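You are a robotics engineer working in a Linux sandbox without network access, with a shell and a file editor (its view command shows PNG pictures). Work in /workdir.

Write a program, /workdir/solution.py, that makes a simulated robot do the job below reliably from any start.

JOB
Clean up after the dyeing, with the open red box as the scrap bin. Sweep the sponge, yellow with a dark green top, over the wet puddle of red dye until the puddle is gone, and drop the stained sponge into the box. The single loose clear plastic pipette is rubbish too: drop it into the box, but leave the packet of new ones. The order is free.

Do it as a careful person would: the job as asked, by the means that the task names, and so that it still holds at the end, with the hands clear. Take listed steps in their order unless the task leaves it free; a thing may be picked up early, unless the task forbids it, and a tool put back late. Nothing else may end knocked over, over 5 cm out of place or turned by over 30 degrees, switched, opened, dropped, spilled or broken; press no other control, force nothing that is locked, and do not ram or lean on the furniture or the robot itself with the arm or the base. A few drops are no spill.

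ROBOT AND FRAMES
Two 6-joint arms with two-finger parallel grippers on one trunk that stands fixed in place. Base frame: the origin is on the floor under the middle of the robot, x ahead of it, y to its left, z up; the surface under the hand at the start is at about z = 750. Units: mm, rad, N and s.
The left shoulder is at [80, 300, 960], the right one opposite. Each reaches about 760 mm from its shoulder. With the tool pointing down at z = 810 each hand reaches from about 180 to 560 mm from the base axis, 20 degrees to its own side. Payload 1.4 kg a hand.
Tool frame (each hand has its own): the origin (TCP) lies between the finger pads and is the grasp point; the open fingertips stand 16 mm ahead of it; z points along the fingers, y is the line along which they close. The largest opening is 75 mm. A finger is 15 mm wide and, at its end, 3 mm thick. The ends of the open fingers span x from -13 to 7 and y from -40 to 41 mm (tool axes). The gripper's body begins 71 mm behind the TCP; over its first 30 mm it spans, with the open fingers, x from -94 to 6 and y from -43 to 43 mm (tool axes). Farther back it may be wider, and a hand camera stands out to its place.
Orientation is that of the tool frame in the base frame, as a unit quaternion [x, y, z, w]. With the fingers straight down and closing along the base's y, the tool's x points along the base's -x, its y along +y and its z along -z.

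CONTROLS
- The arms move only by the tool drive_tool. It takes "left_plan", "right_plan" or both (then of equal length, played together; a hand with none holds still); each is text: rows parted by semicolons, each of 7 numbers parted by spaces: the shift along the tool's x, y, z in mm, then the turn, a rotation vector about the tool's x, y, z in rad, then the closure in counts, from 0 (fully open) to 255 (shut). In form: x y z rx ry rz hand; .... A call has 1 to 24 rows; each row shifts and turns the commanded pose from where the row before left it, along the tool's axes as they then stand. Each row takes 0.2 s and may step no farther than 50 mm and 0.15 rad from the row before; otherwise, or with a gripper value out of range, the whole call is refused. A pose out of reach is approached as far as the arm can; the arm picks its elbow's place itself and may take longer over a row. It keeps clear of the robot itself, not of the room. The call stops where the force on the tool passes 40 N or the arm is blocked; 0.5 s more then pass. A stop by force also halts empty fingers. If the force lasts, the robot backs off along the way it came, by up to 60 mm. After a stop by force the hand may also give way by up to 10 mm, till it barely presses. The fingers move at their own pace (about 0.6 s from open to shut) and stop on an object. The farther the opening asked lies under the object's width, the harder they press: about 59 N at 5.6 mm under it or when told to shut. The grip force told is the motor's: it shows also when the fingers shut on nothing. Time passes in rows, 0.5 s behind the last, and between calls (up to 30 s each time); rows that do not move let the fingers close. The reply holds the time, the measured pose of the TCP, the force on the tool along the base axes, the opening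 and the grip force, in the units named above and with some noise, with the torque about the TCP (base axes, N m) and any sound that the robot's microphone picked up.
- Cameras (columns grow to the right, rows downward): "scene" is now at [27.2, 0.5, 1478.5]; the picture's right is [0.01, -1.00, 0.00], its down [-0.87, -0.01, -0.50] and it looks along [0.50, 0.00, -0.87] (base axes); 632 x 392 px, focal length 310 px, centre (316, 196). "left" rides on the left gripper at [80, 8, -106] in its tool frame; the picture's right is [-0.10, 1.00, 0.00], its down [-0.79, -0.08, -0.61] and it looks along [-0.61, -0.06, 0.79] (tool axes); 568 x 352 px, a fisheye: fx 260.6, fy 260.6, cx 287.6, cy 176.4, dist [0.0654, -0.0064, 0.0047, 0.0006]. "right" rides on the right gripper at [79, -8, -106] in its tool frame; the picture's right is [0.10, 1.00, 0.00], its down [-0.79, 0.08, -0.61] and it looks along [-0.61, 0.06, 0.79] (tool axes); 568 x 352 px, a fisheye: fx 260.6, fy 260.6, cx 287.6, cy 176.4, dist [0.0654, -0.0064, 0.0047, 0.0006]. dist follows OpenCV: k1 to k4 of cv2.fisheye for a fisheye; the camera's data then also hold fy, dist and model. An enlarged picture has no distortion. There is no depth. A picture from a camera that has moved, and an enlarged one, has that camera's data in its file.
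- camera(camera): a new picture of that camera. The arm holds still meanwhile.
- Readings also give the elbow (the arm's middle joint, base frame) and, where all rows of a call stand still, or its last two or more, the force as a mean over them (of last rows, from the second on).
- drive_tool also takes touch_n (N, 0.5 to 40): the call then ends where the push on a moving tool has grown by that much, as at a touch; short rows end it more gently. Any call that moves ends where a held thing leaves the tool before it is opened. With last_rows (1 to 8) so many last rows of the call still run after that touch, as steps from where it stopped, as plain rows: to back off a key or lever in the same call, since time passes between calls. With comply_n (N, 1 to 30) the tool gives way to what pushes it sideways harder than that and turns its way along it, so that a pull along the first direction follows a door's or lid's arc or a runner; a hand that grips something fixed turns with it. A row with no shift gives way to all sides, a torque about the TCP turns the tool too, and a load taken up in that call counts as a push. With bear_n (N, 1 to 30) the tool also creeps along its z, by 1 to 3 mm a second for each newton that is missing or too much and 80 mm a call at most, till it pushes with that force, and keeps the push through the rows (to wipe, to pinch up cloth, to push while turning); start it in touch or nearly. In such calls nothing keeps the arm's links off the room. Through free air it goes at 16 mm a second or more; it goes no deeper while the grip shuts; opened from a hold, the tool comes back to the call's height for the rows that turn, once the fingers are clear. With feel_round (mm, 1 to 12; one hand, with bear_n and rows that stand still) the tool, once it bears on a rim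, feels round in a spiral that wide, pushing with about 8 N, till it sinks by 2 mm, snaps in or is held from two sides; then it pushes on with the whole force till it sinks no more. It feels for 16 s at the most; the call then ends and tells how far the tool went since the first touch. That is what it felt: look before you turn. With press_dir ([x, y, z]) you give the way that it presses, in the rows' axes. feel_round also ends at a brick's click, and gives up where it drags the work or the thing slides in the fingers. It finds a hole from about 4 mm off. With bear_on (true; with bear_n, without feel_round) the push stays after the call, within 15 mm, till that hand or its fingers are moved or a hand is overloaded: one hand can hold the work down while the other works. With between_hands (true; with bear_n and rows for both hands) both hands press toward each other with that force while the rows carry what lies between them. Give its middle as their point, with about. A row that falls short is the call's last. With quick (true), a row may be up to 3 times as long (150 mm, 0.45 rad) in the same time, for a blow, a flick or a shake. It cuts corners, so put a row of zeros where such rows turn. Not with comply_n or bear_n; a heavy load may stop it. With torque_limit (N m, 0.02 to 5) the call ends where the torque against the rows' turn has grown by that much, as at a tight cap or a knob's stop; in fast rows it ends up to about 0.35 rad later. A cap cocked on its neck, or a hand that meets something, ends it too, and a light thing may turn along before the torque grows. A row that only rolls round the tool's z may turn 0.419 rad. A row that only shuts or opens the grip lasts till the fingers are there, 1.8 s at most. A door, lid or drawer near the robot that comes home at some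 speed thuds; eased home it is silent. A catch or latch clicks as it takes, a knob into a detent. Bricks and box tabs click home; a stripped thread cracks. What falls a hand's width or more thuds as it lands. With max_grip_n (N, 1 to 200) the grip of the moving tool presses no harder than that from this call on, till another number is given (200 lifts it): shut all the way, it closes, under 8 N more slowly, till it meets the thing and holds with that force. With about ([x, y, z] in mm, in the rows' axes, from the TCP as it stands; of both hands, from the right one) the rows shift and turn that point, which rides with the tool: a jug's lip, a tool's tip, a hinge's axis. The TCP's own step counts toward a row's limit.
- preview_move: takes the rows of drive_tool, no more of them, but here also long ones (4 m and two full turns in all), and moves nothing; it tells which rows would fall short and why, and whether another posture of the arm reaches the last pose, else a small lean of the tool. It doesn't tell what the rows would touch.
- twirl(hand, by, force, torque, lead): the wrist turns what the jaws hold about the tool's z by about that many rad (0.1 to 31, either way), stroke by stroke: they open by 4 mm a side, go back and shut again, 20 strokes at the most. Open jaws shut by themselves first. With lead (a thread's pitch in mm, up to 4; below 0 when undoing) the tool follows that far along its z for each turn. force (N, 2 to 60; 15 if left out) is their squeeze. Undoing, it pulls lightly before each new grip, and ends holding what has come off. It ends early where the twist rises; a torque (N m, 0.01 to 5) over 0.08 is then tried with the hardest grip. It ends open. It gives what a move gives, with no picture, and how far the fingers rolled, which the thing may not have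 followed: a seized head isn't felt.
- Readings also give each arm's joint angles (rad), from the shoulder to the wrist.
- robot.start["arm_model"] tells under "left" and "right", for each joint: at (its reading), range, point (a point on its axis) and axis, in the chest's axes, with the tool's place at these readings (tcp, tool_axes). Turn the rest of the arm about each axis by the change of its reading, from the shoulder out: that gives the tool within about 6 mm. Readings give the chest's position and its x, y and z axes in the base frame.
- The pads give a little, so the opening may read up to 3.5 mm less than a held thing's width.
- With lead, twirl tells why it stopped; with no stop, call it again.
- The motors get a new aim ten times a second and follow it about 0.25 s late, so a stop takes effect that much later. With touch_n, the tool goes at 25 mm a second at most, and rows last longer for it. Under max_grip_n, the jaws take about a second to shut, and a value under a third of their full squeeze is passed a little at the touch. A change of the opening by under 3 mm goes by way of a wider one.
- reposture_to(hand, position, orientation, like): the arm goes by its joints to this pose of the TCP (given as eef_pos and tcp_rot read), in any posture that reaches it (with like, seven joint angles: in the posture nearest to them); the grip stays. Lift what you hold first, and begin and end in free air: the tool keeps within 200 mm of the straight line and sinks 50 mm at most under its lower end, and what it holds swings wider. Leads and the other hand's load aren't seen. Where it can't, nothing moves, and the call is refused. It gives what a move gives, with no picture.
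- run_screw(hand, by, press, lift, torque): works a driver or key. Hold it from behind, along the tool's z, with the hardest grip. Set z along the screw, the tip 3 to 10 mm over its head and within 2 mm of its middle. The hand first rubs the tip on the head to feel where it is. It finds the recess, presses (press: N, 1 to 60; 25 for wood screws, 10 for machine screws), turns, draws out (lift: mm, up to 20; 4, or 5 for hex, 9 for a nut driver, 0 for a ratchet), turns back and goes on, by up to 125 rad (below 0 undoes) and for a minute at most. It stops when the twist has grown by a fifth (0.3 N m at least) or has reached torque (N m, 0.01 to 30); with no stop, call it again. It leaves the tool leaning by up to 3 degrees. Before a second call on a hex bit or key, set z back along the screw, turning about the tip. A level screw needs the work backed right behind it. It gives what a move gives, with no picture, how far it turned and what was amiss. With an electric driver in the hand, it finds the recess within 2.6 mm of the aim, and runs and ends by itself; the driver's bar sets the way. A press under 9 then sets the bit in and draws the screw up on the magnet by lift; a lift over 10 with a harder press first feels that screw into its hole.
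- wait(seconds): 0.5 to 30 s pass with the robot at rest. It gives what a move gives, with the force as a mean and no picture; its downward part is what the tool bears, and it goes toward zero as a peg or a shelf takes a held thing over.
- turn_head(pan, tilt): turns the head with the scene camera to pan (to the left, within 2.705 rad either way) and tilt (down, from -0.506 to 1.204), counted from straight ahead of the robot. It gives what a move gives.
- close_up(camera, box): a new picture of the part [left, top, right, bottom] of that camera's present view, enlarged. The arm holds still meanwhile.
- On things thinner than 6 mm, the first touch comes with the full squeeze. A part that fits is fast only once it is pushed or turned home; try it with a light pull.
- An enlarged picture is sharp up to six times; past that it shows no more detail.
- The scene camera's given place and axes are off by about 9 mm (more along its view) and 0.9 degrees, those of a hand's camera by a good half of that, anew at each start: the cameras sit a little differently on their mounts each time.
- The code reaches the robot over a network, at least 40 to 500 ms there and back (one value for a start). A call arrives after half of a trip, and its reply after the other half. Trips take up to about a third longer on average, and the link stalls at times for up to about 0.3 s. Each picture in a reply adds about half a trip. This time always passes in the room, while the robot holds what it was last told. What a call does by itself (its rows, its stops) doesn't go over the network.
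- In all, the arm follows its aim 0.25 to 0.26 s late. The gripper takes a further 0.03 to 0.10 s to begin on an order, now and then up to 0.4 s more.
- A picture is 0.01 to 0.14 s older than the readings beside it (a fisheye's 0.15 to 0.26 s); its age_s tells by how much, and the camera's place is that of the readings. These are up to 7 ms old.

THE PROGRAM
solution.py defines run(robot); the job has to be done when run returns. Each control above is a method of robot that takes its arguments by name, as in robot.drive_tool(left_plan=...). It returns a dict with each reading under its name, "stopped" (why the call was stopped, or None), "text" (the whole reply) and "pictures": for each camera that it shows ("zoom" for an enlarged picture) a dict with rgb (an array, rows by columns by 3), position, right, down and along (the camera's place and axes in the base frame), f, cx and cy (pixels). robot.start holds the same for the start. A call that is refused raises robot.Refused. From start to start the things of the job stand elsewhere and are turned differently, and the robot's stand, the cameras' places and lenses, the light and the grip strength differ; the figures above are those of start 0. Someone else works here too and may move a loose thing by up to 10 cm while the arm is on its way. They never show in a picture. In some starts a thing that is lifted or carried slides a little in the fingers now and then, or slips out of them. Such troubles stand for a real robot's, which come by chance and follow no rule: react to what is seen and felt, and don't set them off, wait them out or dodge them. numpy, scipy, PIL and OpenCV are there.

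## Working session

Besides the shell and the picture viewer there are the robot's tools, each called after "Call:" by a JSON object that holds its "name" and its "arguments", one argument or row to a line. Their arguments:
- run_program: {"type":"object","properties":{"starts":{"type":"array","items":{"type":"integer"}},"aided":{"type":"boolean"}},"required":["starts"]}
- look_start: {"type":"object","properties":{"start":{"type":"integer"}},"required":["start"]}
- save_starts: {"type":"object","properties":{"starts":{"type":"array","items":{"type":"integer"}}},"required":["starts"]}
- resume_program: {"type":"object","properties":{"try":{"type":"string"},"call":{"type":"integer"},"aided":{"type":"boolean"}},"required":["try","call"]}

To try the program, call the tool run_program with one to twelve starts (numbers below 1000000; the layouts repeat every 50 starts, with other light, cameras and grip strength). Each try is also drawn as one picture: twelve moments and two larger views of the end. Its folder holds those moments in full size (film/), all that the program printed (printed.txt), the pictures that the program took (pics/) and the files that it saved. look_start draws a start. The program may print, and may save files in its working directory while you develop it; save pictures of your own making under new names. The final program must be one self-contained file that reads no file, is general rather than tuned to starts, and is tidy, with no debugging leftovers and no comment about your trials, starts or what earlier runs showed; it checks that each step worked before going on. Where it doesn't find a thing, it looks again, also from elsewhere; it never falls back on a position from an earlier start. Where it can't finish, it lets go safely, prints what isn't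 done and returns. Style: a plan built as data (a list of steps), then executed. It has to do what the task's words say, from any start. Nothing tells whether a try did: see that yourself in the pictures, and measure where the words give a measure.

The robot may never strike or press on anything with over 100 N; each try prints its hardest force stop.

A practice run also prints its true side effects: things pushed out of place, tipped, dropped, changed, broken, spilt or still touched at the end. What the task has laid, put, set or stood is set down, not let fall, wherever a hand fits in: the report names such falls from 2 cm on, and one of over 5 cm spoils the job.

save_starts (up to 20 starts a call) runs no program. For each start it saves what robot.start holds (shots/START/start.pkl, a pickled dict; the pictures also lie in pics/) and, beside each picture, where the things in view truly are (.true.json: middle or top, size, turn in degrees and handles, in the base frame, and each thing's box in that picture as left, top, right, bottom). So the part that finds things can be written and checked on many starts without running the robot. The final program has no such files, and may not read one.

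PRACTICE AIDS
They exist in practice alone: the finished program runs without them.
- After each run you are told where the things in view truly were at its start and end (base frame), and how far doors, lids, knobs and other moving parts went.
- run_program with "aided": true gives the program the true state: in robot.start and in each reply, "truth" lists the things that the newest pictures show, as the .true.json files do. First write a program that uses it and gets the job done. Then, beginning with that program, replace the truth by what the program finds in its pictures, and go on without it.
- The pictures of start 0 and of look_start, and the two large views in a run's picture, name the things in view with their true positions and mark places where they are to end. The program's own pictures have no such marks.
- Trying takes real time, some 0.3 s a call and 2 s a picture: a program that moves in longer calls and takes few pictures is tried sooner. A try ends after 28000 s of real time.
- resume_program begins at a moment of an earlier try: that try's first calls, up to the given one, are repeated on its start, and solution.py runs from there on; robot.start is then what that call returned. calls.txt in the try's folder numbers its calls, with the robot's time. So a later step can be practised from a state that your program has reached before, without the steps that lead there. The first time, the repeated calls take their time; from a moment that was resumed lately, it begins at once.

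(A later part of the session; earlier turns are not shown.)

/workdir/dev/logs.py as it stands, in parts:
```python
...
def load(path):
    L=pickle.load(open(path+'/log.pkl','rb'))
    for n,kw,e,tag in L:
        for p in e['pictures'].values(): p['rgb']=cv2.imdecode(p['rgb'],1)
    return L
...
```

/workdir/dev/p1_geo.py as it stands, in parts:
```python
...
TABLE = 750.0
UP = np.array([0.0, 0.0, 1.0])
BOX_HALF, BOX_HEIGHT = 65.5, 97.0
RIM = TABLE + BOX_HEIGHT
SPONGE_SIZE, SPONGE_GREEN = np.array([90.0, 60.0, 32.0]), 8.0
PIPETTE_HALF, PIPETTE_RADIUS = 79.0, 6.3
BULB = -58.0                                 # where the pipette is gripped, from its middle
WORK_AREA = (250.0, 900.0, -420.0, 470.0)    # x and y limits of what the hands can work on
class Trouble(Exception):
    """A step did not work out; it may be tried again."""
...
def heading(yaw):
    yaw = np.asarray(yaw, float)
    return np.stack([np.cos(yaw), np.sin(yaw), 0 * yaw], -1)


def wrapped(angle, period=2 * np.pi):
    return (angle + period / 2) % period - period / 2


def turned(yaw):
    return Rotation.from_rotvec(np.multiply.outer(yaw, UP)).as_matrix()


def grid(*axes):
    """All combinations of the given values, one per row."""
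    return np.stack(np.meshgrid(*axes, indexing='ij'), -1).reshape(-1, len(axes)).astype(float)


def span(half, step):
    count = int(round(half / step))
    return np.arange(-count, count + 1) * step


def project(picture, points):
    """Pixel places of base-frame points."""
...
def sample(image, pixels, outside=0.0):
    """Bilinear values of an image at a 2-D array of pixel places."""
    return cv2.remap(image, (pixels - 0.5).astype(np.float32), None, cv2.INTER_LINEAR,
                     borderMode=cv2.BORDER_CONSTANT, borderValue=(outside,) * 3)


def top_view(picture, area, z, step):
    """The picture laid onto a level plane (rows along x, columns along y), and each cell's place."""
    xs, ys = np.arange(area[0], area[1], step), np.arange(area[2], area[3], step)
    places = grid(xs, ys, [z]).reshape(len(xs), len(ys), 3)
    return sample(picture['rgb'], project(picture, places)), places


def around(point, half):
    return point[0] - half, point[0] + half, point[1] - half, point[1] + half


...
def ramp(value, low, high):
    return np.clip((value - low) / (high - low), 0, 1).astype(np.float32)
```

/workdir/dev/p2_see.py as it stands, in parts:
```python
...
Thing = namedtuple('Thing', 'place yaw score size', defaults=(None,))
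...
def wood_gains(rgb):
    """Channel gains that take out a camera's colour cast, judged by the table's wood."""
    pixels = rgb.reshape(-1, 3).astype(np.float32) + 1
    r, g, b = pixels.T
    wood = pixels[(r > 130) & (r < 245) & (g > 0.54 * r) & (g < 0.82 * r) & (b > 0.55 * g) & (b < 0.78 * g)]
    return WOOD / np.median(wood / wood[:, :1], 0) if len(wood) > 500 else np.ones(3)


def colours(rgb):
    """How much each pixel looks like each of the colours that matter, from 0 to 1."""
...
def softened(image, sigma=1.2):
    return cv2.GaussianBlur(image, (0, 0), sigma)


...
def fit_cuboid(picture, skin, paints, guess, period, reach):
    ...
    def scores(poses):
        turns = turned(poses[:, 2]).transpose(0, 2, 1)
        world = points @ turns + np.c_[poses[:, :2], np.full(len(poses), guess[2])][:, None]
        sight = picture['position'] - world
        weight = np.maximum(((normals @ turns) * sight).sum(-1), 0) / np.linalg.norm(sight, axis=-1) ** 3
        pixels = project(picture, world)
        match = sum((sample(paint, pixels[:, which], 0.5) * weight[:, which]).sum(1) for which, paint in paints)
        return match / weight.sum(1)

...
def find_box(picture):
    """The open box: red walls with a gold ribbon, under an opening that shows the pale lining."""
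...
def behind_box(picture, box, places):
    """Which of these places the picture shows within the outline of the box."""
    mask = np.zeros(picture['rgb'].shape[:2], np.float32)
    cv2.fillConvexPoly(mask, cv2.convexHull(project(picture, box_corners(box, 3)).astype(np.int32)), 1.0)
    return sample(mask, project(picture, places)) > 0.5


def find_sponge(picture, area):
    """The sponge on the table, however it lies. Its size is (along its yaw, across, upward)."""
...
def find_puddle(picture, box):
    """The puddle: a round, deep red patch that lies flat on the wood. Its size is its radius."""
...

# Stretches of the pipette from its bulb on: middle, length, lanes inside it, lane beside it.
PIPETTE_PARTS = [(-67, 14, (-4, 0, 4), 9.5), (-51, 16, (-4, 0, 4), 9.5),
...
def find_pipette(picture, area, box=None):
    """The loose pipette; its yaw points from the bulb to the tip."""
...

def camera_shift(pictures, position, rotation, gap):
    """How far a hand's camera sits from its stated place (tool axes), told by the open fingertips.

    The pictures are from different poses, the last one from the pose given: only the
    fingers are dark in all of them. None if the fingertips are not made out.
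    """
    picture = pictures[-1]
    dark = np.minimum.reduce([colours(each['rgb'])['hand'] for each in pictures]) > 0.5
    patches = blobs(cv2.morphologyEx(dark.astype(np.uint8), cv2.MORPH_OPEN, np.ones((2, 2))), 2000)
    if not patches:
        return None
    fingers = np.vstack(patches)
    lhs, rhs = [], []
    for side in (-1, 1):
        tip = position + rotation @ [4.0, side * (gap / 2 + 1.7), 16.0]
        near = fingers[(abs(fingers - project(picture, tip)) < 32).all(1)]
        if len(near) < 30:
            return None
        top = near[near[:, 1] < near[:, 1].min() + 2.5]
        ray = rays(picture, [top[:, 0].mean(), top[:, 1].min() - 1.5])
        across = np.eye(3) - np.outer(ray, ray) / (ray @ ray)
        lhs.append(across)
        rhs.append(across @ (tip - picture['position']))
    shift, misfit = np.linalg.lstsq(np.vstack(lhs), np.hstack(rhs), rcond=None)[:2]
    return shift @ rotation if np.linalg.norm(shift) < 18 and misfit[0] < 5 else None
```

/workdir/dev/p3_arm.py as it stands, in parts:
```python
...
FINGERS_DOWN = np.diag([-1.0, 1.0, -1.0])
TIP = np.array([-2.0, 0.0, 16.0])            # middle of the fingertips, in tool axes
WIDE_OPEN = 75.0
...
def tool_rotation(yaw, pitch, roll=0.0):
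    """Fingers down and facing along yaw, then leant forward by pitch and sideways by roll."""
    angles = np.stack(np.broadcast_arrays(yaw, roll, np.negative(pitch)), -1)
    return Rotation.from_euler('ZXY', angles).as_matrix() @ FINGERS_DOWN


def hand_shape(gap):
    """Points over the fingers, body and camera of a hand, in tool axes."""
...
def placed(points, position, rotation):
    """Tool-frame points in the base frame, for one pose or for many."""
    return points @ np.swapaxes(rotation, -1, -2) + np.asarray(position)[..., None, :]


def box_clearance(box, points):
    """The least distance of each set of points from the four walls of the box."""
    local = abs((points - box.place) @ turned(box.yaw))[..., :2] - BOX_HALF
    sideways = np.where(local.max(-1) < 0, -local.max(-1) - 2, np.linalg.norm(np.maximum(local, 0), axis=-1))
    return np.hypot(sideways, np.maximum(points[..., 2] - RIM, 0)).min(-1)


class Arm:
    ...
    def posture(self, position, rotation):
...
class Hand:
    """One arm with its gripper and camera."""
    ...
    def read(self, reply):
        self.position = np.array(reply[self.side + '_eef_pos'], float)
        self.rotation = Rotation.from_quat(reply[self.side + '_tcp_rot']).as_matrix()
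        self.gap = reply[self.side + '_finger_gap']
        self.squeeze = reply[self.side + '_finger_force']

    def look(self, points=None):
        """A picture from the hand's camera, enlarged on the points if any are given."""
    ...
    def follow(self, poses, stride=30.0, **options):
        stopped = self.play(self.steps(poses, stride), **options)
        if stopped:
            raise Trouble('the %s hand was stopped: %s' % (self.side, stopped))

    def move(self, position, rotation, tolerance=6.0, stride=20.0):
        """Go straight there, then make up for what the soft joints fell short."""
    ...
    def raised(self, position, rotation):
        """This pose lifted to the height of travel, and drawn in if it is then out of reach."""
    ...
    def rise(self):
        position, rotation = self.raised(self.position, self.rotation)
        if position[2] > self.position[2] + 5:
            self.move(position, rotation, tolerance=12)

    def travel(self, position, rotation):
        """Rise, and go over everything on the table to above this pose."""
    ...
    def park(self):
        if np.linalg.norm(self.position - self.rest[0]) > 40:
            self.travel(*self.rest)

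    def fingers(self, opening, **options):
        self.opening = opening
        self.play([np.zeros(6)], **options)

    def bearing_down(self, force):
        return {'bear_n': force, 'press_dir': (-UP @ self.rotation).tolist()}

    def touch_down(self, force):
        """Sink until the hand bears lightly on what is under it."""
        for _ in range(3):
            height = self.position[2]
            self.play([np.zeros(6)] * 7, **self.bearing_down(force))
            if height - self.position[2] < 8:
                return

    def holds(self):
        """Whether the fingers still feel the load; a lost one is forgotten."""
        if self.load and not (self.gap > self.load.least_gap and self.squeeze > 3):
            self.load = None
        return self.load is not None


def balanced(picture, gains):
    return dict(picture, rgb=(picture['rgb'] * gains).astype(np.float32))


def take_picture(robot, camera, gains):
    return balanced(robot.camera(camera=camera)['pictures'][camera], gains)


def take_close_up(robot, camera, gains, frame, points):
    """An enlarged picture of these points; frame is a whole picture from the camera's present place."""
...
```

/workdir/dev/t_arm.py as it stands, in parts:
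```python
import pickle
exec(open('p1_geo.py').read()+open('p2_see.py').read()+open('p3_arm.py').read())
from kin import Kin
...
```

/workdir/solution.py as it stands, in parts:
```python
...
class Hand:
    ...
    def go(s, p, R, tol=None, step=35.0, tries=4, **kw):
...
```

View /workdir/dev/out/a.png

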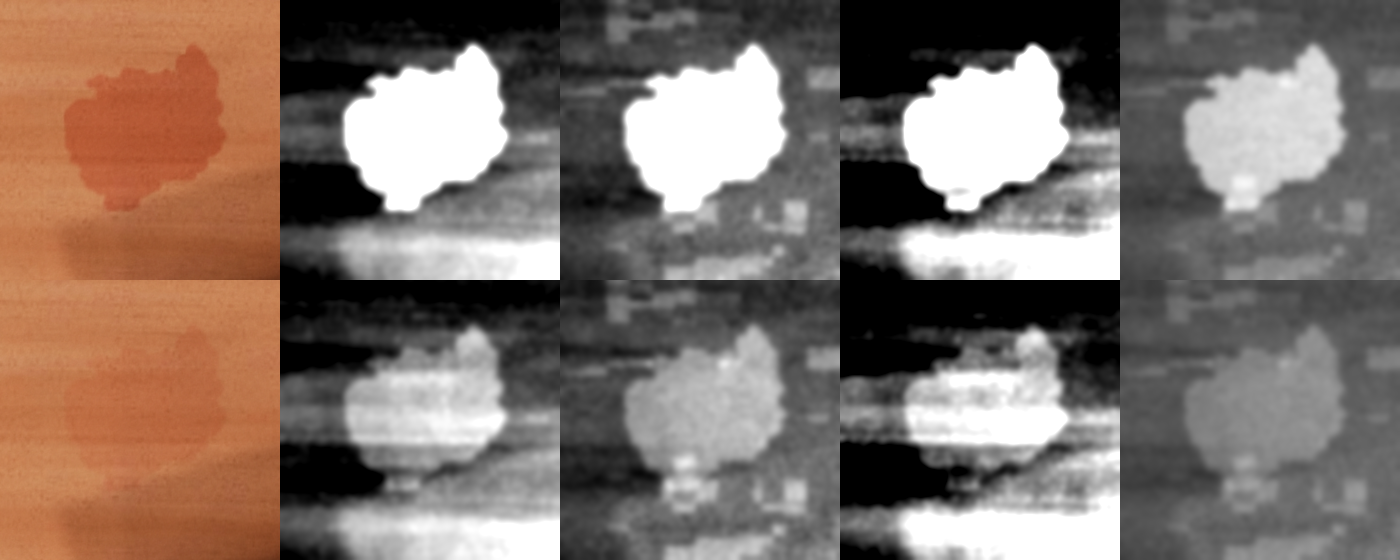

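```bash
cd /workdir/dev; python3 - <<'E'
s=open('p2_see.py').read()
a=s.index("# Stretches of the pipette")
s=s[:a]+'''def find_stain(picture, puddle, box):
    """What is left of the puddle: its reddest spot, scored by how far it differs from clean wood."""
    view, places = top_view(picture, around(puddle.place, puddle.size + 55), TABLE, 1.0)
    r, g, b = cv2.split(softened(view, 1.5) + 6.0)
    dye = np.where(g < 0.3 * r, 0.3, np.log(r * b / (g * g)))
    paint = colours(view)
    table = (paint['wood'] + ramp(g / r, 0.5, 0.44) * ramp(r, 40, 60) > 0.5) & ~behind_box(picture, box, places)
    table = cv2.erode(table.astype(np.uint8), np.ones((7, 7))) > 0
    distance = np.linalg.norm((places - puddle.place)[..., :2], axis=-1)
    spot, surround = table & (distance < puddle.size - 6), table & (distance > puddle.size + 15)
    if spot.sum() < 0.7 * (distance < puddle.size - 6).sum() or surround.sum() < 2000:
        return None
    dye = np.where(table, dye - np.median(dye[surround]), 0).astype(np.float32)
    patches = np.where(distance < puddle.size + 40, softened(dye, 4), 0)
    film, patch = dye[spot].mean(), patches.max() - 0.03
    if film >= patch:
        return puddle._replace(score=float(film))
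    return puddle._replace(place=places[patches > 0.7 * patches.max()].mean(0), score=float(patch))


'''+s[a:]
open('p2_see.py','w').write(s)
E
cat > p4_job.py <<'E'


# ---------------------------------------------------------------- choosing poses

# What a hand holds: its outline in tool axes, and the tool's pitch at which it lies level.
Load = namedtuple('Load', 'name points pitch least_gap')
Choice = namedtuple('Choice', 'position rotation pitch', defaults=(0.0,))


def lacking(value, wanted):
    return np.maximum(wanted - value, 0)


def plan_grasp(hand, spot, yaws, opening, box, roll_cost, keep=None):
    """The best pose with the fingertips at spot and the hand facing along one of these yaws."""
    yaw, pitch, roll = grid(yaws, np.radians(np.arange(0, 39, 3)), np.radians(span(30, 3))).T
    rotations = tool_rotation(yaw, pitch, roll)
    positions = spot - rotations @ TIP
    slack = np.minimum(*(hand.arm.slack(positions + UP * lift, rotations) for lift in (0, 60)))
    clearance = box_clearance(box, placed(hand_shape(opening), positions, rotations))
    cost = (20 * abs(pitch - 0.35) + roll_cost * abs(roll) + 6 * abs(wrapped(yaw - hand.arm.bearing(spot)))
            + 0.6 * lacking(slack, 25) + lacking(clearance, 30))
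    if keep is not None:
        cost += 40 * Rotation.from_matrix(keep.T @ rotations).magnitude()
    cost[(slack < 4) | (clearance < 6)] = np.inf
    best = np.argmin(cost)
    return Choice(positions[best], rotations[best], pitch[best]) if np.isfinite(cost[best]) else None


def sponge_grasp(hand, sponge, box, keep=None):
    spot = np.r_[sponge.place[:2], TABLE + sponge.size[2] - 19]
    return plan_grasp(hand, spot, [sponge.yaw, sponge.yaw + np.pi], WIDE_OPEN, box, 90, keep)


def pipette_grasp(hand, pipette, box, keep=None):
    spot = np.r_[(pipette.place + BULB * heading(pipette.yaw))[:2], TABLE + 3]
    return plan_grasp(hand, spot, [pipette.yaw, pipette.yaw + np.pi], PIPETTE_OPENING, box, 120, keep)


def pipette_load(pipette, position, rotation, pitch):
    """The pipette as a hand at this pose holds it, from the bulb's end to the tip."""
    line = pipette.place + np.outer(np.linspace(-PIPETTE_HALF, PIPETTE_HALF, 9), heading(pipette.yaw))
    return Load('pipette', (line - position) @ rotation, pitch, 4.0)


def pipette_fall_cost(points):
    """For pipettes in the box's axes: best is one that slopes and has a diagonal to topple along."""
    line = points[:, -1] - points[:, 0]
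    low = np.where(line[:, 2:] > 0, points[:, 0], points[:, -1])
    toward = (line * np.sign(line[:, 2:] + 1e-9))[:, :2] / np.linalg.norm(line[:, :2], axis=1, keepdims=True)
    run = ((BOX_HALF - np.sign(toward) * low[:, :2]) / np.maximum(abs(toward), 1e-6)).min(1)
    return 0.6 * lacking(run, 150) + lacking(abs(line[:, 2]), 80) + lacking(125, abs(line[:, 2]))


def sponge_fall_cost(points):
    """For sponges in the box's axes: best is one that lies level."""
    return 0.3 * np.ptp(points[..., 2], axis=1)


FALL_COSTS = {'pipette': pipette_fall_cost, 'sponge': sponge_fall_cost}
RELEASE_OPENINGS = {'pipette': 38.0, 'sponge': 72.0}
PIPETTE_OPENING = 30.0


def plan_drop(hand, load, box, least_margin):
    """The best pose from which to let the load fall into the box, or None.

    The load's lower end is under the rim and all of it is at least least_margin inside the walls.
    """
    bearing = hand.arm.bearing(box.place)
    angles = np.radians(grid(-np.arange(0, 81, 8), span(48, 12), span(108, 9)))
    rotations = turned(bearing) @ Rotation.from_euler('YXZ', angles).as_matrix() @ FINGERS_DOWN
    rotations = rotations[abs(rotations[:, 2, 1]) < 0.55]
    outline = load.points @ np.swapaxes(turned(-box.yaw) @ rotations, 1, 2)
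    low, high = outline.min(1), outline.max(1)
    origins = -np.c_[(low + high)[:, :2] / 2, low[:, 2]]
    shifts = grid(span(21, 7), span(21, 7), [0])
    margins = (BOX_HALF - 2 - (high - low)[:, None, :2] / 2 - abs(shifts[:, :2])).min(-1)
    turn, shift = np.nonzero(margins >= least_margin)
    origins, rotations = origins[turn] + shifts[shift], rotations[turn]
    positions = origins @ turned(box.yaw).T + np.r_[box.place[:2], RIM]
    slack = np.minimum(*(hand.arm.slack(positions + UP * lift, rotations) for lift in (-20, 25)))
    cost = (FALL_COSTS[load.name](outline[turn] + origins[:, None]) + 2 * lacking(margins[turn, shift], 24)
            + lacking(slack, 22) + 20 * abs(rotations[:, 2, 1]) + 10 * (1 + rotations[:, 2, 2]))
    hopeful = np.flatnonzero(slack > 5)
    hopeful = hopeful[np.argsort(cost[hopeful])[:600]]
    shape = hand_shape(RELEASE_OPENINGS[load.name])
    best, least = None, np.inf
    for depth in (10, 20, 30, 45, 60):
        lowered = positions[hopeful] - UP * depth
        clear = box_clearance(box, placed(shape, lowered, rotations[hopeful])) > 16
        clear &= hand.arm.slack(lowered, rotations[hopeful]) > 5
        hopeful, lowered = hopeful[clear], lowered[clear]
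        if len(hopeful) and cost[hopeful[0]] - 0.3 * depth < least:
            best, least = Choice(lowered[0], rotations[hopeful[0]]), cost[hopeful[0]] - 0.3 * depth
    return best


def plan_wipe(hand, spot, box):
    """The pose with the sponge flat on this spot from which strokes to both sides are free."""
    yaws = hand.arm.bearing(spot) + np.radians(span(100, 10))
    rotations = tool_rotation(yaws, hand.load.pitch)
    outline = hand.load.points @ np.swapaxes(rotations, 1, 2)
    positions = spot - np.c_[outline.mean(1)[:, :2], outline.min(1)[:, 2]]
    slack, clearance = [], []
    for along, across in grid([-LANE, LANE], [-STROKE, 0, STROKE]):
        ends = positions + along * heading(yaws) + across * rotations[..., 1]
        slack.append(hand.arm.slack(ends, rotations))
        clearance.append(box_clearance(box, placed(hand.shape(), ends, rotations)))
    slack, clearance = np.min(slack, 0), np.min(clearance, 0)
    cost = 10 * abs(yaws - hand.arm.bearing(spot)) + 0.6 * lacking(slack, 30) + 1.5 * lacking(clearance, 30)
    best = np.argmin(np.where(slack > -10, cost, np.inf))
    if slack[best] <= -10:
        raise Trouble('the puddle is out of reach')
    return Choice(positions[best], rotations[best])


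STROKE, LANE = 48.0, 12.0                    # half a wiping stroke, and how far the strokes lie apart


def plan_set_down(giver, taker, picture, box):
    """Where giver can lay the pipette on bare wood so that taker can bring it to the box."""
    area, step = (250, 680, -300, 150), 2.0
    view, _ = top_view(picture, area, TABLE, step)
    bare = cv2.morphologyEx((colours(view)['wood'] > 0.5).astype(np.uint8), cv2.MORPH_CLOSE, np.ones((2, 2)))
    room = cv2.distanceTransform(np.pad(bare, 1), cv2.DIST_L2, 3)[1:-1, 1:-1] * step

    def room_at(points):
        return sample(room, ((points[..., :2] - [area[0], area[2]]) / step)[..., ::-1] + 0.5)

    axis = giver.load.points[-1] - giver.load.points[0]
    x, y, yaw = grid(np.arange(300, 620, 15), np.arange(-240, 120, 15), np.radians(span(105, 15))).T
    bulbs = np.c_[x, y, np.full(len(x), TABLE + PIPETTE_RADIUS)]
    lines = bulbs[:, None] + (np.linspace(-PIPETTE_HALF, PIPETTE_HALF, 12) - BULB)[:, None] * heading(yaw)[:, None]
    free = np.minimum(room_at(lines).min(1), room_at(bulbs[:, None])[:, 0] - 14)
    rotations = tool_rotation(yaw + np.pi * (axis[0] > 0), giver.load.pitch)
    positions = np.c_[x, y, np.full(len(x), TABLE + 3)] - rotations @ TIP
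    theirs = tool_rotation(yaw, 0.4)
    slack = np.minimum(giver.arm.slack(positions + 40 * UP, rotations), taker.arm.slack(positions + 40 * UP, theirs))
    cost = 2 * lacking(free, 40) + lacking(slack, 30) + 8 * abs(yaw)
    hopeful = np.flatnonzero((free > 15) & (slack > 6))
    hopeful = hopeful[np.argsort(cost[hopeful])[:300]]
    for facing in (rotations, theirs):
        points = placed(hand_shape(PIPETTE_OPENING), positions[hopeful], facing[hopeful])
        clearance = box_clearance(box, points)
        cost[hopeful] += np.where(clearance > 15, lacking(clearance, 35), np.inf)
    if not len(hopeful) or not np.isfinite(cost[hopeful].min()):
        return None
    best = hopeful[np.argmin(cost[hopeful])]
    return Choice(positions[best], rotations[best])


# ---------------------------------------------------------------- the job

class Job:
    """The hands, the head camera, what is known of the table, and the steps that clean it."""

    HEAD_POSES = [(0.0, 0.95), (-0.3, 0.85), (0.3, 1.05)]
    BIN_AREA = (270.0, 900.0, -380.0, 130.0)
    PIPETTE_AREAS = [(330.0, 740.0, 20.0, 430.0), (280.0, 700.0, -330.0, 120.0), (520.0, 900.0, -380.0, 200.0)]

    def __init__(self, robot):
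        self.robot = robot
        self.left, self.right = self.hands = Hand(robot, 'left'), Hand(robot, 'right')
        self.gains = wood_gains(robot.start['pictures']['scene']['rgb'])
        self.head, self.frame = None, None
        self.offset = np.zeros(3)            # from where the head camera sees things to where the hands find them
        self.box = self.puddle = None

    # looking

    def turn_head(self, head):
        if head != self.head:
            self.robot.turn_head(pan=head[0], tilt=head[1])
            self.head, self.frame = head, take_picture(self.robot, 'scene', self.gains)

    def view(self, area, height=0.0):
        """An enlarged head picture of this part of the table."""
        corners = grid(area[:2], area[2:], [TABLE, TABLE + height])
        picture = take_close_up(self.robot, 'scene', self.gains, self.frame, corners)
        return dict(picture, position=picture['position'] + self.offset)

    def clear_view(self):
        for hand in self.hands:
            hand.park()

    def search(self, name, find):
        """Look for something with the hands out of the way, if need be from several head poses."""
        self.clear_view()
        for head in self.HEAD_POSES:
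            self.turn_head(head)
            found = find()
            if found:
                return found
        raise Trouble('the %s is not to be seen' % name)

    def learn_offset(self, seen, found):
        """Trim the head camera by where a hand found a thing; a large difference is a moved thing."""
        shift = (found.place - seen.place) * [1, 1, 0]
        if np.linalg.norm(self.offset + shift) < 34 and abs(wrapped(found.yaw - seen.yaw, np.pi)) < 0.2:
            self.offset = self.offset + shift
            self.box = self.box._replace(place=self.box.place + shift)

    def locate_box(self):
        self.box = self.search('box', lambda: find_box(self.view(self.BIN_AREA)))

    def box_has_moved(self):
        """Look at the box again past the arms; True if it is not where it was."""
        area = around(self.box.place, 190)
        seen = find_box(self.view(area, BOX_HEIGHT))
        if (seen and np.linalg.norm(seen.place - self.box.place) < 10
                and abs(wrapped(seen.yaw - self.box.yaw, np.pi / 2)) < 0.15):
            return False
        before = self.box
        self.locate_box()
        return np.linalg.norm(before.place - self.box.place) > 3

    def loose_sponge(self):
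        picture = self.view(self.BIN_AREA)
        sponge = find_sponge(picture, WORK_AREA) or find_sponge(self.view(WORK_AREA), WORK_AREA)
        if sponge and np.linalg.norm((sponge.place - self.box.place)[:2]) > BOX_HALF + 10:
            if not behind_box(picture, self.box, sponge.place[None, None]).all():
                return sponge
        return None

    def loose_pipette(self):
        for area in self.PIPETTE_AREAS:
            rough = find_pipette(self.view(area), area, self.box)
            if rough:
                near = around(rough.place, 105)
                pipette = find_pipette(self.view(near), near, self.box)
                if pipette:
                    return pipette
        return None

    # handling

    def pick_sponge(self):
        hand = self.right
        self.locate_box()
        seen = sponge = self.search('sponge', self.loose_sponge)
        hand.fingers(WIDE_OPEN)
        grasp = None
        for _ in range(5):
            aim, grasp = sponge, sponge_grasp(hand, sponge, self.box, grasp and grasp.rotation)
            if not grasp:
                raise Trouble('the sponge is out of reach')
            hover = grasp.position + 42 * UP
            if np.linalg.norm(hover - hand.position) > 45:
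                hand.travel(hover, grasp.rotation)
            hand.move(hover, grasp.rotation, tolerance=3)
            sponge = find_sponge(hand.look(), around(aim.place, 130))
            if not sponge:
                raise Trouble('the sponge is not where it was')
            if np.linalg.norm(sponge.place - aim.place) < 5 and abs(wrapped(sponge.yaw - aim.yaw, np.pi)) < 0.12:
                break
        else:
            raise Trouble('the hand does not come to rest over the sponge')
        position = grasp.position + (sponge.place - aim.place) * [1, 1, 0]
        hand.move(position, grasp.rotation, tolerance=3, stride=10)
        hand.fingers(0.58 * sponge.size[1], max_grip_n=200)
        level = tool_rotation(0, grasp.pitch)
        corners = grid(*[[-half, 0, half] for half in sponge.size / 2]) + [0, 0, 19 - sponge.size[2] / 2]
        hand.load = Load('sponge', corners @ level + TIP, grasp.pitch, 5.0)
        hand.rise()
        if not self.holds_sponge():
            raise Trouble('the sponge did not come up with the hand')
        self.learn_offset(seen, sponge)

    def holds_sponge(self):
        hand = self.right
        if hand.holds():
            picture = hand.look()
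            middle = project(picture, placed(hand.load.points, hand.position, hand.rotation)[None])
            paint = colours(picture['rgb'])
            if sample(softened(paint['green'] + paint['yellow'], 8), middle).mean() < 0.15:
                hand.load = None
        return hand.load is not None

    def pick_pipette(self, hand, seen):
        """Pinch the bulb between the fingertips, looking again at each height on the way down."""
        hand.fingers(PIPETTE_OPENING)
        pipette, grasp, heights = seen, None, [55, 20]
        for _ in range(8):
            aim, grasp = pipette, pipette_grasp(hand, pipette, self.box, grasp and grasp.rotation)
            if not grasp:
                raise Trouble('the pipette is out of reach')
            hover = grasp.position + heights[0] * UP
            if np.linalg.norm((hover - hand.position)[:2]) > 30:
                hand.travel(hover, grasp.rotation)
            hand.move(hover, grasp.rotation, tolerance=2.5, stride=15)
            pipette = self.pipette_under(hand, aim)
            miss = (pipette.place + BULB * heading(pipette.yaw) - aim.place - BULB * heading(aim.yaw)) @ turned(aim.yaw)
            askew = abs(wrapped(pipette.yaw - aim.yaw))
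            if np.linalg.norm(miss) > 25 or askew > 0.3:
                heights = [55, 20]
            elif len(heights) > 1 or (abs(miss[0]) < 6 and abs(miss[1]) < 3.5 and askew < 0.1):
                heights.pop(0)
                if not heights:
                    break
        else:
            raise Trouble('the hand does not come to rest over the pipette')
        hand.move(hand.position - 12 * UP, grasp.rotation, tolerance=15, stride=6)
        hand.touch_down(2)
        resting = hand.position + hand.rotation @ TIP
        hand.fingers(0.0, max_grip_n=20)
        if not 7 < hand.gap < 15:
            hand.fingers(PIPETTE_OPENING)
            raise Trouble('the fingers shut to %.0f mm, not on the bulb' % hand.gap)
        facing = np.arctan2(*(-hand.rotation[1::-1, 0]))
        yaw = facing + np.pi * (abs(wrapped(facing - pipette.yaw)) > np.pi / 2)
        held = Thing(resting + (PIPETTE_RADIUS - 3) * UP - BULB * heading(yaw), yaw, 0.0)
        hand.load = pipette_load(held, hand.position, hand.rotation, grasp.pitch)
        hand.rise()
        if not hand.holds():
            raise Trouble('the pipette did not come up with the hand')
        self.learn_offset(seen, pipette)

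    def pipette_under(self, hand, expected):
        """The pipette as the hand's camera sees it, near where it is expected or else farther off."""
        ends = expected.place + grid([-100, 60], [-35, 35], [0]) @ turned(expected.yaw).T
        pipette = (find_pipette(hand.look(ends), around(expected.place, 110))
                   or find_pipette(hand.look(), around(expected.place, 190), self.box))
        if not pipette:
            raise Trouble('the pipette is not where it was')
        return pipette

    def set_down(self, hand, place):
        hand.travel(place.position, place.rotation)
        hand.move(place.position + 25 * UP, place.rotation, tolerance=4)
        hand.move(place.position + 8 * UP, place.rotation, tolerance=15, stride=6)
        hand.touch_down(2)
        hand.load = None
        hand.fingers(PIPETTE_OPENING)
        hand.move(hand.position + 35 * UP, place.rotation, tolerance=20, stride=8)

    def drop_in_box(self, hand, margins):
        """Lower the load into the box and let go. False if this hand cannot get it there."""
        name = hand.load.name
        for _ in range(4):
            drop = next(filter(None, (plan_drop(hand, hand.load, self.box, margin) for margin in margins)), None)
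            if not drop:
                return False
            hand.travel(drop.position, drop.rotation)
            hand.move(*hand.raised(drop.position, drop.rotation), tolerance=5)
            if not self.box_has_moved() and np.linalg.norm((hand.position - drop.position)[:2]) < 40:
                break
        else:
            raise Trouble('the box does not stay put')
        hand.move(drop.position, drop.rotation, tolerance=5, stride=10)
        if not hand.holds():
            raise Trouble('the %s slipped out on the way to the box' % name)
        hand.load = None
        hand.fingers(RELEASE_OPENINGS[name])
        self.robot.wait(seconds=1.0)
        hand.rise()
        return True

    def rub(self, spot):
        """Sweep the sponge to and fro over this spot, bearing lightly on the table."""
        hand = self.right
        flat = plan_wipe(hand, spot, self.box)
        hand.travel(flat.position, flat.rotation)
        hand.move(flat.position + 15 * UP, flat.rotation, tolerance=4)
        hand.touch_down(3)
        across = flat.rotation[:, 1]
        along = np.cross(across, UP)
        for lane in (0, LANE, -LANE, 0):
            if not hand.holds():
                raise Trouble('the sponge slipped out while wiping')
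            here = np.r_[flat.position[:2], hand.position[2]]
            ends = [here + lane * along + side * STROKE * across for side in (1, -1, 1, -1, 0)]
            hand.follow([(end, hand.rotation) for end in ends], stride=20, **hand.bearing_down(4))
        hand.move(flat.position + 50 * UP, flat.rotation, tolerance=10)

    # steps

    def get_ready(self):
        """Move the hands out of the view, and find out how their cameras sit."""
        self.turn_head(self.HEAD_POSES[0])
        for hand in self.hands:
            pictures = [balanced(self.robot.start['pictures'][hand.side], hand.gains)]
            hand.park()
            for turn in (0.4, -0.8, 0.0):
                if hand.camera_shift is None:
                    pictures.append(hand.look())
                    hand.camera_shift = camera_shift(pictures, hand.position, hand.rotation, hand.gap)
                if hand.camera_shift is None:
                    hand.move(hand.position, turned(turn) @ hand.rotation)
        self.locate_box()

    def bin_pipette(self):
        """Bring the pipette to the box, by way of the table if the hand that has it cannot reach."""
        for _ in range(2):
            self.locate_box()
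            pipette = self.search('pipette', self.loose_pipette)
            hand = self.hand_for(pipette)
            self.pick_pipette(hand, pipette)
            if self.drop_in_box(hand, (19,) if hand is self.left else (19, 14, 8)):
                break
            self.locate_box()
            other = self.right if hand is self.left else self.left
            place = plan_set_down(hand, other, self.view((250, 680, -300, 150)), self.box)
            if not place:
                raise Trouble('there is no room to hand the pipette over')
            self.set_down(hand, place)
        else:
            raise Trouble('neither hand gets the pipette to the box')
        self.clear_view()
        if self.loose_pipette():
            raise Trouble('the pipette lies outside the box')

    def hand_for(self, pipette):
        """The hand on the pipette's side of the table, or else the one that reaches it."""
        for hand in (self.left, self.right) if pipette.place[1] > 70 else (self.right, self.left):
            if pipette_grasp(hand, pipette, self.box):
                return hand
        raise Trouble('the pipette is out of reach')

    def wipe_puddle(self):
        """Wipe until two looks in a row show clean wood."""
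        if not self.puddle:
            self.puddle = self.search('puddle', lambda: find_puddle(self.view(self.BIN_AREA), self.box))
            self.puddle = self.puddle._replace(place=self.puddle.place - self.offset)
        if not self.holds_sponge():
            self.pick_sponge()
        stain = puddle = self.puddle._replace(place=self.puddle.place + self.offset)
        clean = 0
        for _ in range(8):
            self.box_has_moved()
            self.rub(stain.place)
            stain = self.search('wiped spot', lambda: find_stain(self.view(around(puddle.place, 100)), puddle, self.box))
            clean = clean + 1 if stain.score < 0.015 else 0
            if clean == 2:
                return
            if clean:
                stain = puddle
        raise Trouble('some dye is left on the table')

    def bin_sponge(self):
        if not self.holds_sponge():
            self.pick_sponge()
        if not self.drop_in_box(self.right, (14, 8, 0)):
            raise Trouble('the box is out of reach')
        self.clear_view()
        if self.loose_sponge():
            raise Trouble('the sponge lies outside the box')

    def stand_clear(self):
        self.clear_view()

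    def recover(self):
        for hand in self.hands:
            hand.holds()
            hand.rise()


Step = namedtuple('Step', 'goal action tries needs', defaults=(None,))

PLAN = [
    Step('get ready', Job.get_ready, 2),
    Step('drop the pipette into the box', Job.bin_pipette, 5, 'get ready'),
    Step('wipe up the puddle', Job.wipe_puddle, 5, 'get ready'),
    Step('drop the sponge into the box', Job.bin_sponge, 5, 'wipe up the puddle'),
    Step('move the hands clear', Job.stand_clear, 2),
]


def carry_out(job, step):
    for _ in range(step.tries):
        try:
            step.action(job)
            return True
        except (Trouble, job.robot.Refused) as trouble:
            print('%s: %s' % (step.goal, trouble))
            job.recover()
    return False


def run(robot):
    job, done = Job(robot), set()
    for step in PLAN:
        if (step.needs is None or step.needs in done) and carry_out(job, step):
            done.add(step.goal)
    for step in PLAN:
        print('%s: %s' % ('done' if step.goal in done else 'NOT done', step.goal))
E
cat > wrap.py <<'E'


# ---- development wrapper ----
import pickle as _pk, sys as _sys, time as _time
_TRACE = []
def _who():
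    f, names = _sys._getframe(2), []
    while f:
        if isinstance(f.f_locals.get('self'), Job) and not f.f_code.co_name.startswith('<'): names.append(f.f_code.co_name)
        f = f.f_back
    return '/'.join(names[::-1][1:] or names)
class _Spy:
    def __init__(s, robot):
        s._r = robot; s.start = robot.start; s.Refused = robot.Refused; s.log = []; s.t = 0
        s._add('start', {}, robot.start, '')
    def _add(s, n, kw, r, tag):
        e = {k: v for k, v in r.items() if k != 'pictures'}
        e['pictures'] = {c: {k: (v if k != 'rgb' else cv2.imencode('.png', np.ascontiguousarray(v))[1]) for k, v in p.items()} for c, p in r.get('pictures', {}).items()}
        s.log.append((n, kw, e, tag)); s.t = r.get('time', s.t)
        if r.get('stopped'): _note('STOP ' + r['stopped'])
    def __getattr__(s, n):
        f = getattr(s._r, n)
        def g(**kw):
            r = f(**kw); s._add(n, kw, r, _who()); return r
        return g
def _fmt(v):
    if isinstance(v, Thing): return '%s yaw %.0f s %.3f %s' % (v.place.round(1), np.degrees(v.yaw), v.score, np.round(v.size, 1) if v.size is not None else '')
    if isinstance(v, Choice): return '%s z%s x%s' % (v.position.round(0), v.rotation[:, 2].round(2), v.rotation[:, 0].round(2))
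    return str(np.round(v, 1)) if isinstance(v, np.ndarray) else str(v)
def _note(t): _TRACE.append('%d t%.0f %s' % (len(_spy.log) - 1, _spy.t, t))
def _traced(name, f):
    def g(*a, **k):
        v = f(*a, **k); _note('%s %s' % (name, _fmt(v))); return v
    return g
for _n in [n for n in list(globals()) if n.startswith(('find_', 'plan_')) or n == 'camera_shift']: globals()[_n] = _traced(_n, globals()[_n])
_print = print
def print(*a): _print(*a); _note('PRINT ' + ' '.join(map(str, a)))
_run = run
def run(robot):
    global _spy
    _spy = _Spy(robot)
    try: _run(_spy)
    finally:
        _pk.dump(_spy.log, open('log.pkl', 'wb')); open('trace.txt', 'w').write('\n'.join(_TRACE) + '\n')
E
cat > build.sh <<'E'
cd /workdir/dev
cat p1_geo.py p2_see.py p3_arm.py p4_job.py > main.py
if [ "$1" = final ]; then cp main.py ../solution.py; else cat main.py wrap.py > ../solution.py; fi
E
sh build.sh
cat > t_plan.py <<'E'
import pickle,json,time,types
from main import *
for s in range(36):
    d=pickle.load(open(f'../shots/{s}/start.pkl','rb')); rb=types.SimpleNamespace(start=d)
    T={}
    for c in ['scene','left','right']:
        for t in json.load(open(f'../shots/{s}/pics/000_{c}.true.json'))['things']: T[t['name']]=t
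    L,R=Hand(rb,'left'),Hand(rb,'right')
    box=Thing(np.array(T['gift box']['centre']),np.radians(T['gift box']['yaw']),1)
    pp=Thing(np.array(T['pipette']['centre']),np.radians(33),1)
    t=time.time()
    g=pipette_grasp(L,pp,box); ld=pipette_load(pp,*g); dr=plan_drop(L,ld,box,19)
    o='%d L%.0f p%.0f '%(s,np.linalg.norm((box.place-L.arm.base)[:2]),np.degrees(g.pitch))
    def desc(h,ld,dr):
        if not dr: return 'NONE'
        P=(placed(ld.points,dr.position,dr.rotation)-box.place)@turned(box.yaw); po=np.degrees(h.arm.posture(dr.position,dr.rotation)[3:]).round()
        if ld.name=='pipette': return '%s>%s %s'%((P[0]-[0,0,49]).round().astype(int),(P[-1]-[0,0,49]).round().astype(int),po)
        return 'm%.0f z%.0f..%.0f %s'%(63.5-abs(P[:,:2]).max(),P[:,2].min()-49,P[:,2].max()-49,po)
    o+=desc(L,ld,dr)
    if not dr:
        L.load=ld; pic=balanced(d['pictures']['scene'],wood_gains(d['pictures']['scene']['rgb'])); pl=plan_set_down(L,R,pic,box)
        if pl:
            P=placed(ld.points,pl.position,pl.rotation); p2=Thing(P[4],np.arctan2(*(P[-1]-P[0])[1::-1]),1); g=pipette_grasp(R,p2,box); ld=pipette_load(p2,*g)
            o+=' relay %s %.0f '%(p2.place[:2].round(),np.degrees(p2.yaw))+desc(R,ld,plan_drop(R,ld,box,19))
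        else: o+=' NOROOM'
    ts=T['sponge']; c=np.array(ts['corners']); e=max(c[1]-c[0],c[2]-c[1],key=lambda v:np.linalg.norm(v[:2]))
    sp=Thing(np.array(ts['centre']),np.arctan2(e[1],e[0]),1,SPONGE_SIZE); g=sponge_grasp(R,sp,box)
    ld=Load('sponge',(grid(*[[-h,0,h] for h in sp.size/2])+[0,0,3])@tool_rotation(0,g.pitch)+TIP,g.pitch,5)
    o+=' | sp p%.0f r%.0f '%(np.degrees(g.pitch),np.degrees(np.arcsin(g.rotation[2,1])))+desc(R,ld,plan_drop(R,ld,box,14))
    print(o)
print(time.time()-t)
E
python3 t_plan.py
```

```text
0 L669 p21 NONE relay [425. -61.] 30 [41 38 52]>[-41 -38 -60] [ 23.  42. -76.] | sp p21 r0 m14 z-30..23 [32.  0. -8.]
1 L716 p21 NONE relay [448. -75.] 0 [-39  19  68]>[ 39 -33 -60] [ 32. -43.  96.] | sp p21 r0 m24 z-20..74 [80. -1. -0.]
2 L712 p21 NONE relay [418. -60.] 0 [38 41 51]>[-38 -41 -60] [ 14. -40.  66.] | sp p21 r0 m17 z-20..17 [24.  0.  0.]
3 L715 p21 NONE relay [418. -75.] 0 [38 40 52]>[-38 -40 -60] [ 23.  42. -76.] | sp p21 r0 m24 z-30..66 [ 80. -16.  -1.]
4 L647 p21 [ 44 -27  53]>[-44  41 -60] [  37.   29. -101.] | sp p21 r0 m16 z-20..17 [24.  0.  0.]
5 L694 p21 NONE relay [ 405. -176.] -75 [ 42 -42  75]>[-42  42 -30] [ 53. -41. -32.] | sp p0 r-3 m24 z-30..63 [56.  1.  0.]
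6 L610 p21 [-35  40  56]>[ 35 -40 -60] [ 29. -28. 101.] | sp p21 r0 m15 z-30..22 [ 31. -14. -21.]
7 L704 p21 NONE relay [433.  30.] 0 [-26 -25  68]>[ 40  39 -60] [ 31. -44.  94.] | sp p21 r0 m25 z-30..66 [80. 17.  1.]
8 L734 p21 NONE relay [ 476. -135.] -15 [-40  38  53]>[ 40 -38 -60] [  37.   29. -102.] | sp p21 r0 m22 z-30..62 [ 71. -31. -12.]
9 L812 p21 NONE relay [553. -15.] 0 NONE | sp p21 r0 m26 z-20..77 [78. 46. 11.]
10 L676 p21 NONE relay [ 395. -179.] -30 [34 38 61]>[-34 -38 -60] [ 14.  40. -74.] | sp p0 r0 m22 z-45..45 [ 47. -15. -12.]
11 L690 p21 NONE relay [ 420. -176.] -75 [ 37 -39  95]>[-37  39 -20] [ 62. -42. -31.] | sp p21 r-0 m25 z-30..66 [ 80. -16.  -1.]
12 L847 p21 NONE relay [508. -60.] 0 NONE | sp p21 r0 m25 z-30..66 [80. 15.  1.]
13 L750 p21 NONE relay [ 465. -161.] -75 [-28 -29  62]>[ 42  43 -60] [ 80. -12. -27.] | sp p21 r-3 m23 z-20..74 [80.  0.  0.]
14 L687 p21 NONE relay [ 435. -176.] -75 [26 27 66]>[-40 -41 -60] [ 78.  48. -15.] | sp p21 r0 m22 z-30..62 [ 56. -59. -28.]
15 L627 p21 [ 38 -40  53]>[-38  40 -60] [ 37. -29. 101.] | sp p21 r0 m16 z-10..32 [ 24. -13. -28.]
16 L764 p21 NONE relay [ 405. -191.] -75 [ 40 -39  82]>[-40  39 -30] [72. 11. 27.] | sp p21 r0 m22 z-30..60 [72.  0.  0.]
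17 L683 p21 NONE relay [448.  30.] 0 [ 43 -42  53]>[-43  28 -60] [ 37. -29. 102.] | sp p21 r-0 m21 z-30..62 [71. 32. 12.]
18 L676 p21 NONE relay [478. -90.] 0 NONE | sp p21 r0 m22 z-30..62 [ 71. -31. -12.]
19 L814 p21 NONE relay [536. -45.] -15 [ 35 -31  68]>[-35  31 -60] [ 32.  43. -96.] | sp p21 r0 m24 z-30..66 [ 80. -16.  -1.]
20 L564 p21 [-39  40  51]>[ 39 -40 -60] [ 20. -27.  91.] | sp p21 r-6 m15 z-20..36 [ 31. -13. -29.]
21 L806 p21 NONE relay [530. -89.] -30 NONE | sp p21 r-0 m23 z-30..62 [ 71. -32. -12.]
22 L790 p21 NONE relay [506. -56.] -45 NONE | sp p21 r18 m20 z-20..78 [ 79. -31.  -1.]
23 L638 p21 [-44 -33  53]>[ 44  33 -60] [ 37. -29. 101.] | sp p21 r-9 m23 z-30..62 [ 70. -33. -12.]
24 L724 p21 NONE relay [538. -15.] 0 [36 36 68]>[-22 -36 -60] [ 32. -43.  96.] | sp p21 r-0 m25 z-30..66 [80. 16.  1.]
25 L676 p21 NONE relay [418. -15.] 0 [-40 -42  46]>[ 40  42 -60] [ 29. -28.  91.] | sp p21 r0 m23 z-30..62 [70. 32. 12.]
26 L703 p21 NONE relay [476. -30.] 15 [-39  41  68]>[ 25 -27 -60] [ 33. -42.  97.] | sp p21 r0 m25 z-30..66 [80. 16.  1.]
27 L662 p21 NONE relay [433. -15.] 0 [-42 -41  46]>[ 42  41 -60] [ 28.  28. -91.] | sp p21 r0 m18 z-20..24 [ 24.   1. -26.]
28 L702 p21 NONE relay [479. -95.] -60 [-42  41  75]>[ 42 -41 -30] [ 53. -41. -32.] | sp p21 r0 m25 z-20..74 [80.  0.  0.]
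29 L760 p21 NONE relay [ 461. -135.] -15 NONE | sp p21 r-0 m24 z-30..66 [80. 16.  1.]
30 L820 p21 NONE NOROOM | sp p21 r-0 m22 z-30..62 [55. 59. 29.]
31 L754 p21 NONE relay [419. -95.] -60 [-42  41  76]>[ 42 -41 -30] [64. -1.  8.] | sp p21 r3 m23 z-30..64 [ 69. -46. -14.]
32 L747 p21 NONE relay [ 476. -105.] -15 NONE | sp p21 r0 m23 z-30..64 [ 69. -45. -13.]
33 L571 p21 [-40 -36  56]>[ 40  36 -60] [ 29. -28. 100.] | sp p21 r-9 m17 z-20..17 [ 16. -13. -29.]
34 L781 p21 NONE relay [536. -15.] -15 NONE | sp p21 r-0 m24 z-30..67 [66. 60. 26.]
35 L784 p21 NONE relay [ 434. -140.] -60 [ 34  36 103]>[-34 -36 -20] [72. 15.  1.] | sp p21 r0 m23 z-30..64 [ 69. -46. -14.]
0.5041556358337402
```

```bash
cd /workdir; ls; ls dev; wc -l dev/*.py; cat dev/build.sh
```

```text
dev
pics
runs
shots
solution.py
start0
build.sh
colors.py
exp1.py
exp2.py
exp3.py
kin.py
lib0.py
logs.py
main.py
mont.py
out
p1_geo.py
p2_see.py
p3_arm.py
p4_job.py
t_arm.py
t_plan.py
t_see.py
t_v.py
wrap.py
    17 dev/colors.py
    65 dev/exp1.py
    18 dev/exp2.py
    55 dev/exp3.py
    29 dev/kin.py
    53 dev/lib0.py
    12 dev/logs.py
  1079 dev/main.py
    13 dev/mont.py
   104 dev/p1_geo.py
   264 dev/p2_see.py
   225 dev/p3_arm.py
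   486 dev/p4_job.py
    14 dev/t_arm.py
    31 dev/t_plan.py
    26 dev/t_see.py
    14 dev/t_v.py
    44 dev/wrap.py
  2549 total
cd /workdir/dev
cat p1_geo.py p2_see.py p3_arm.py p4_job.py > main.py
if [ "$1" = final ]; then cp main.py ../solution.py; else cat main.py wrap.py > ../solution.py; fi
```

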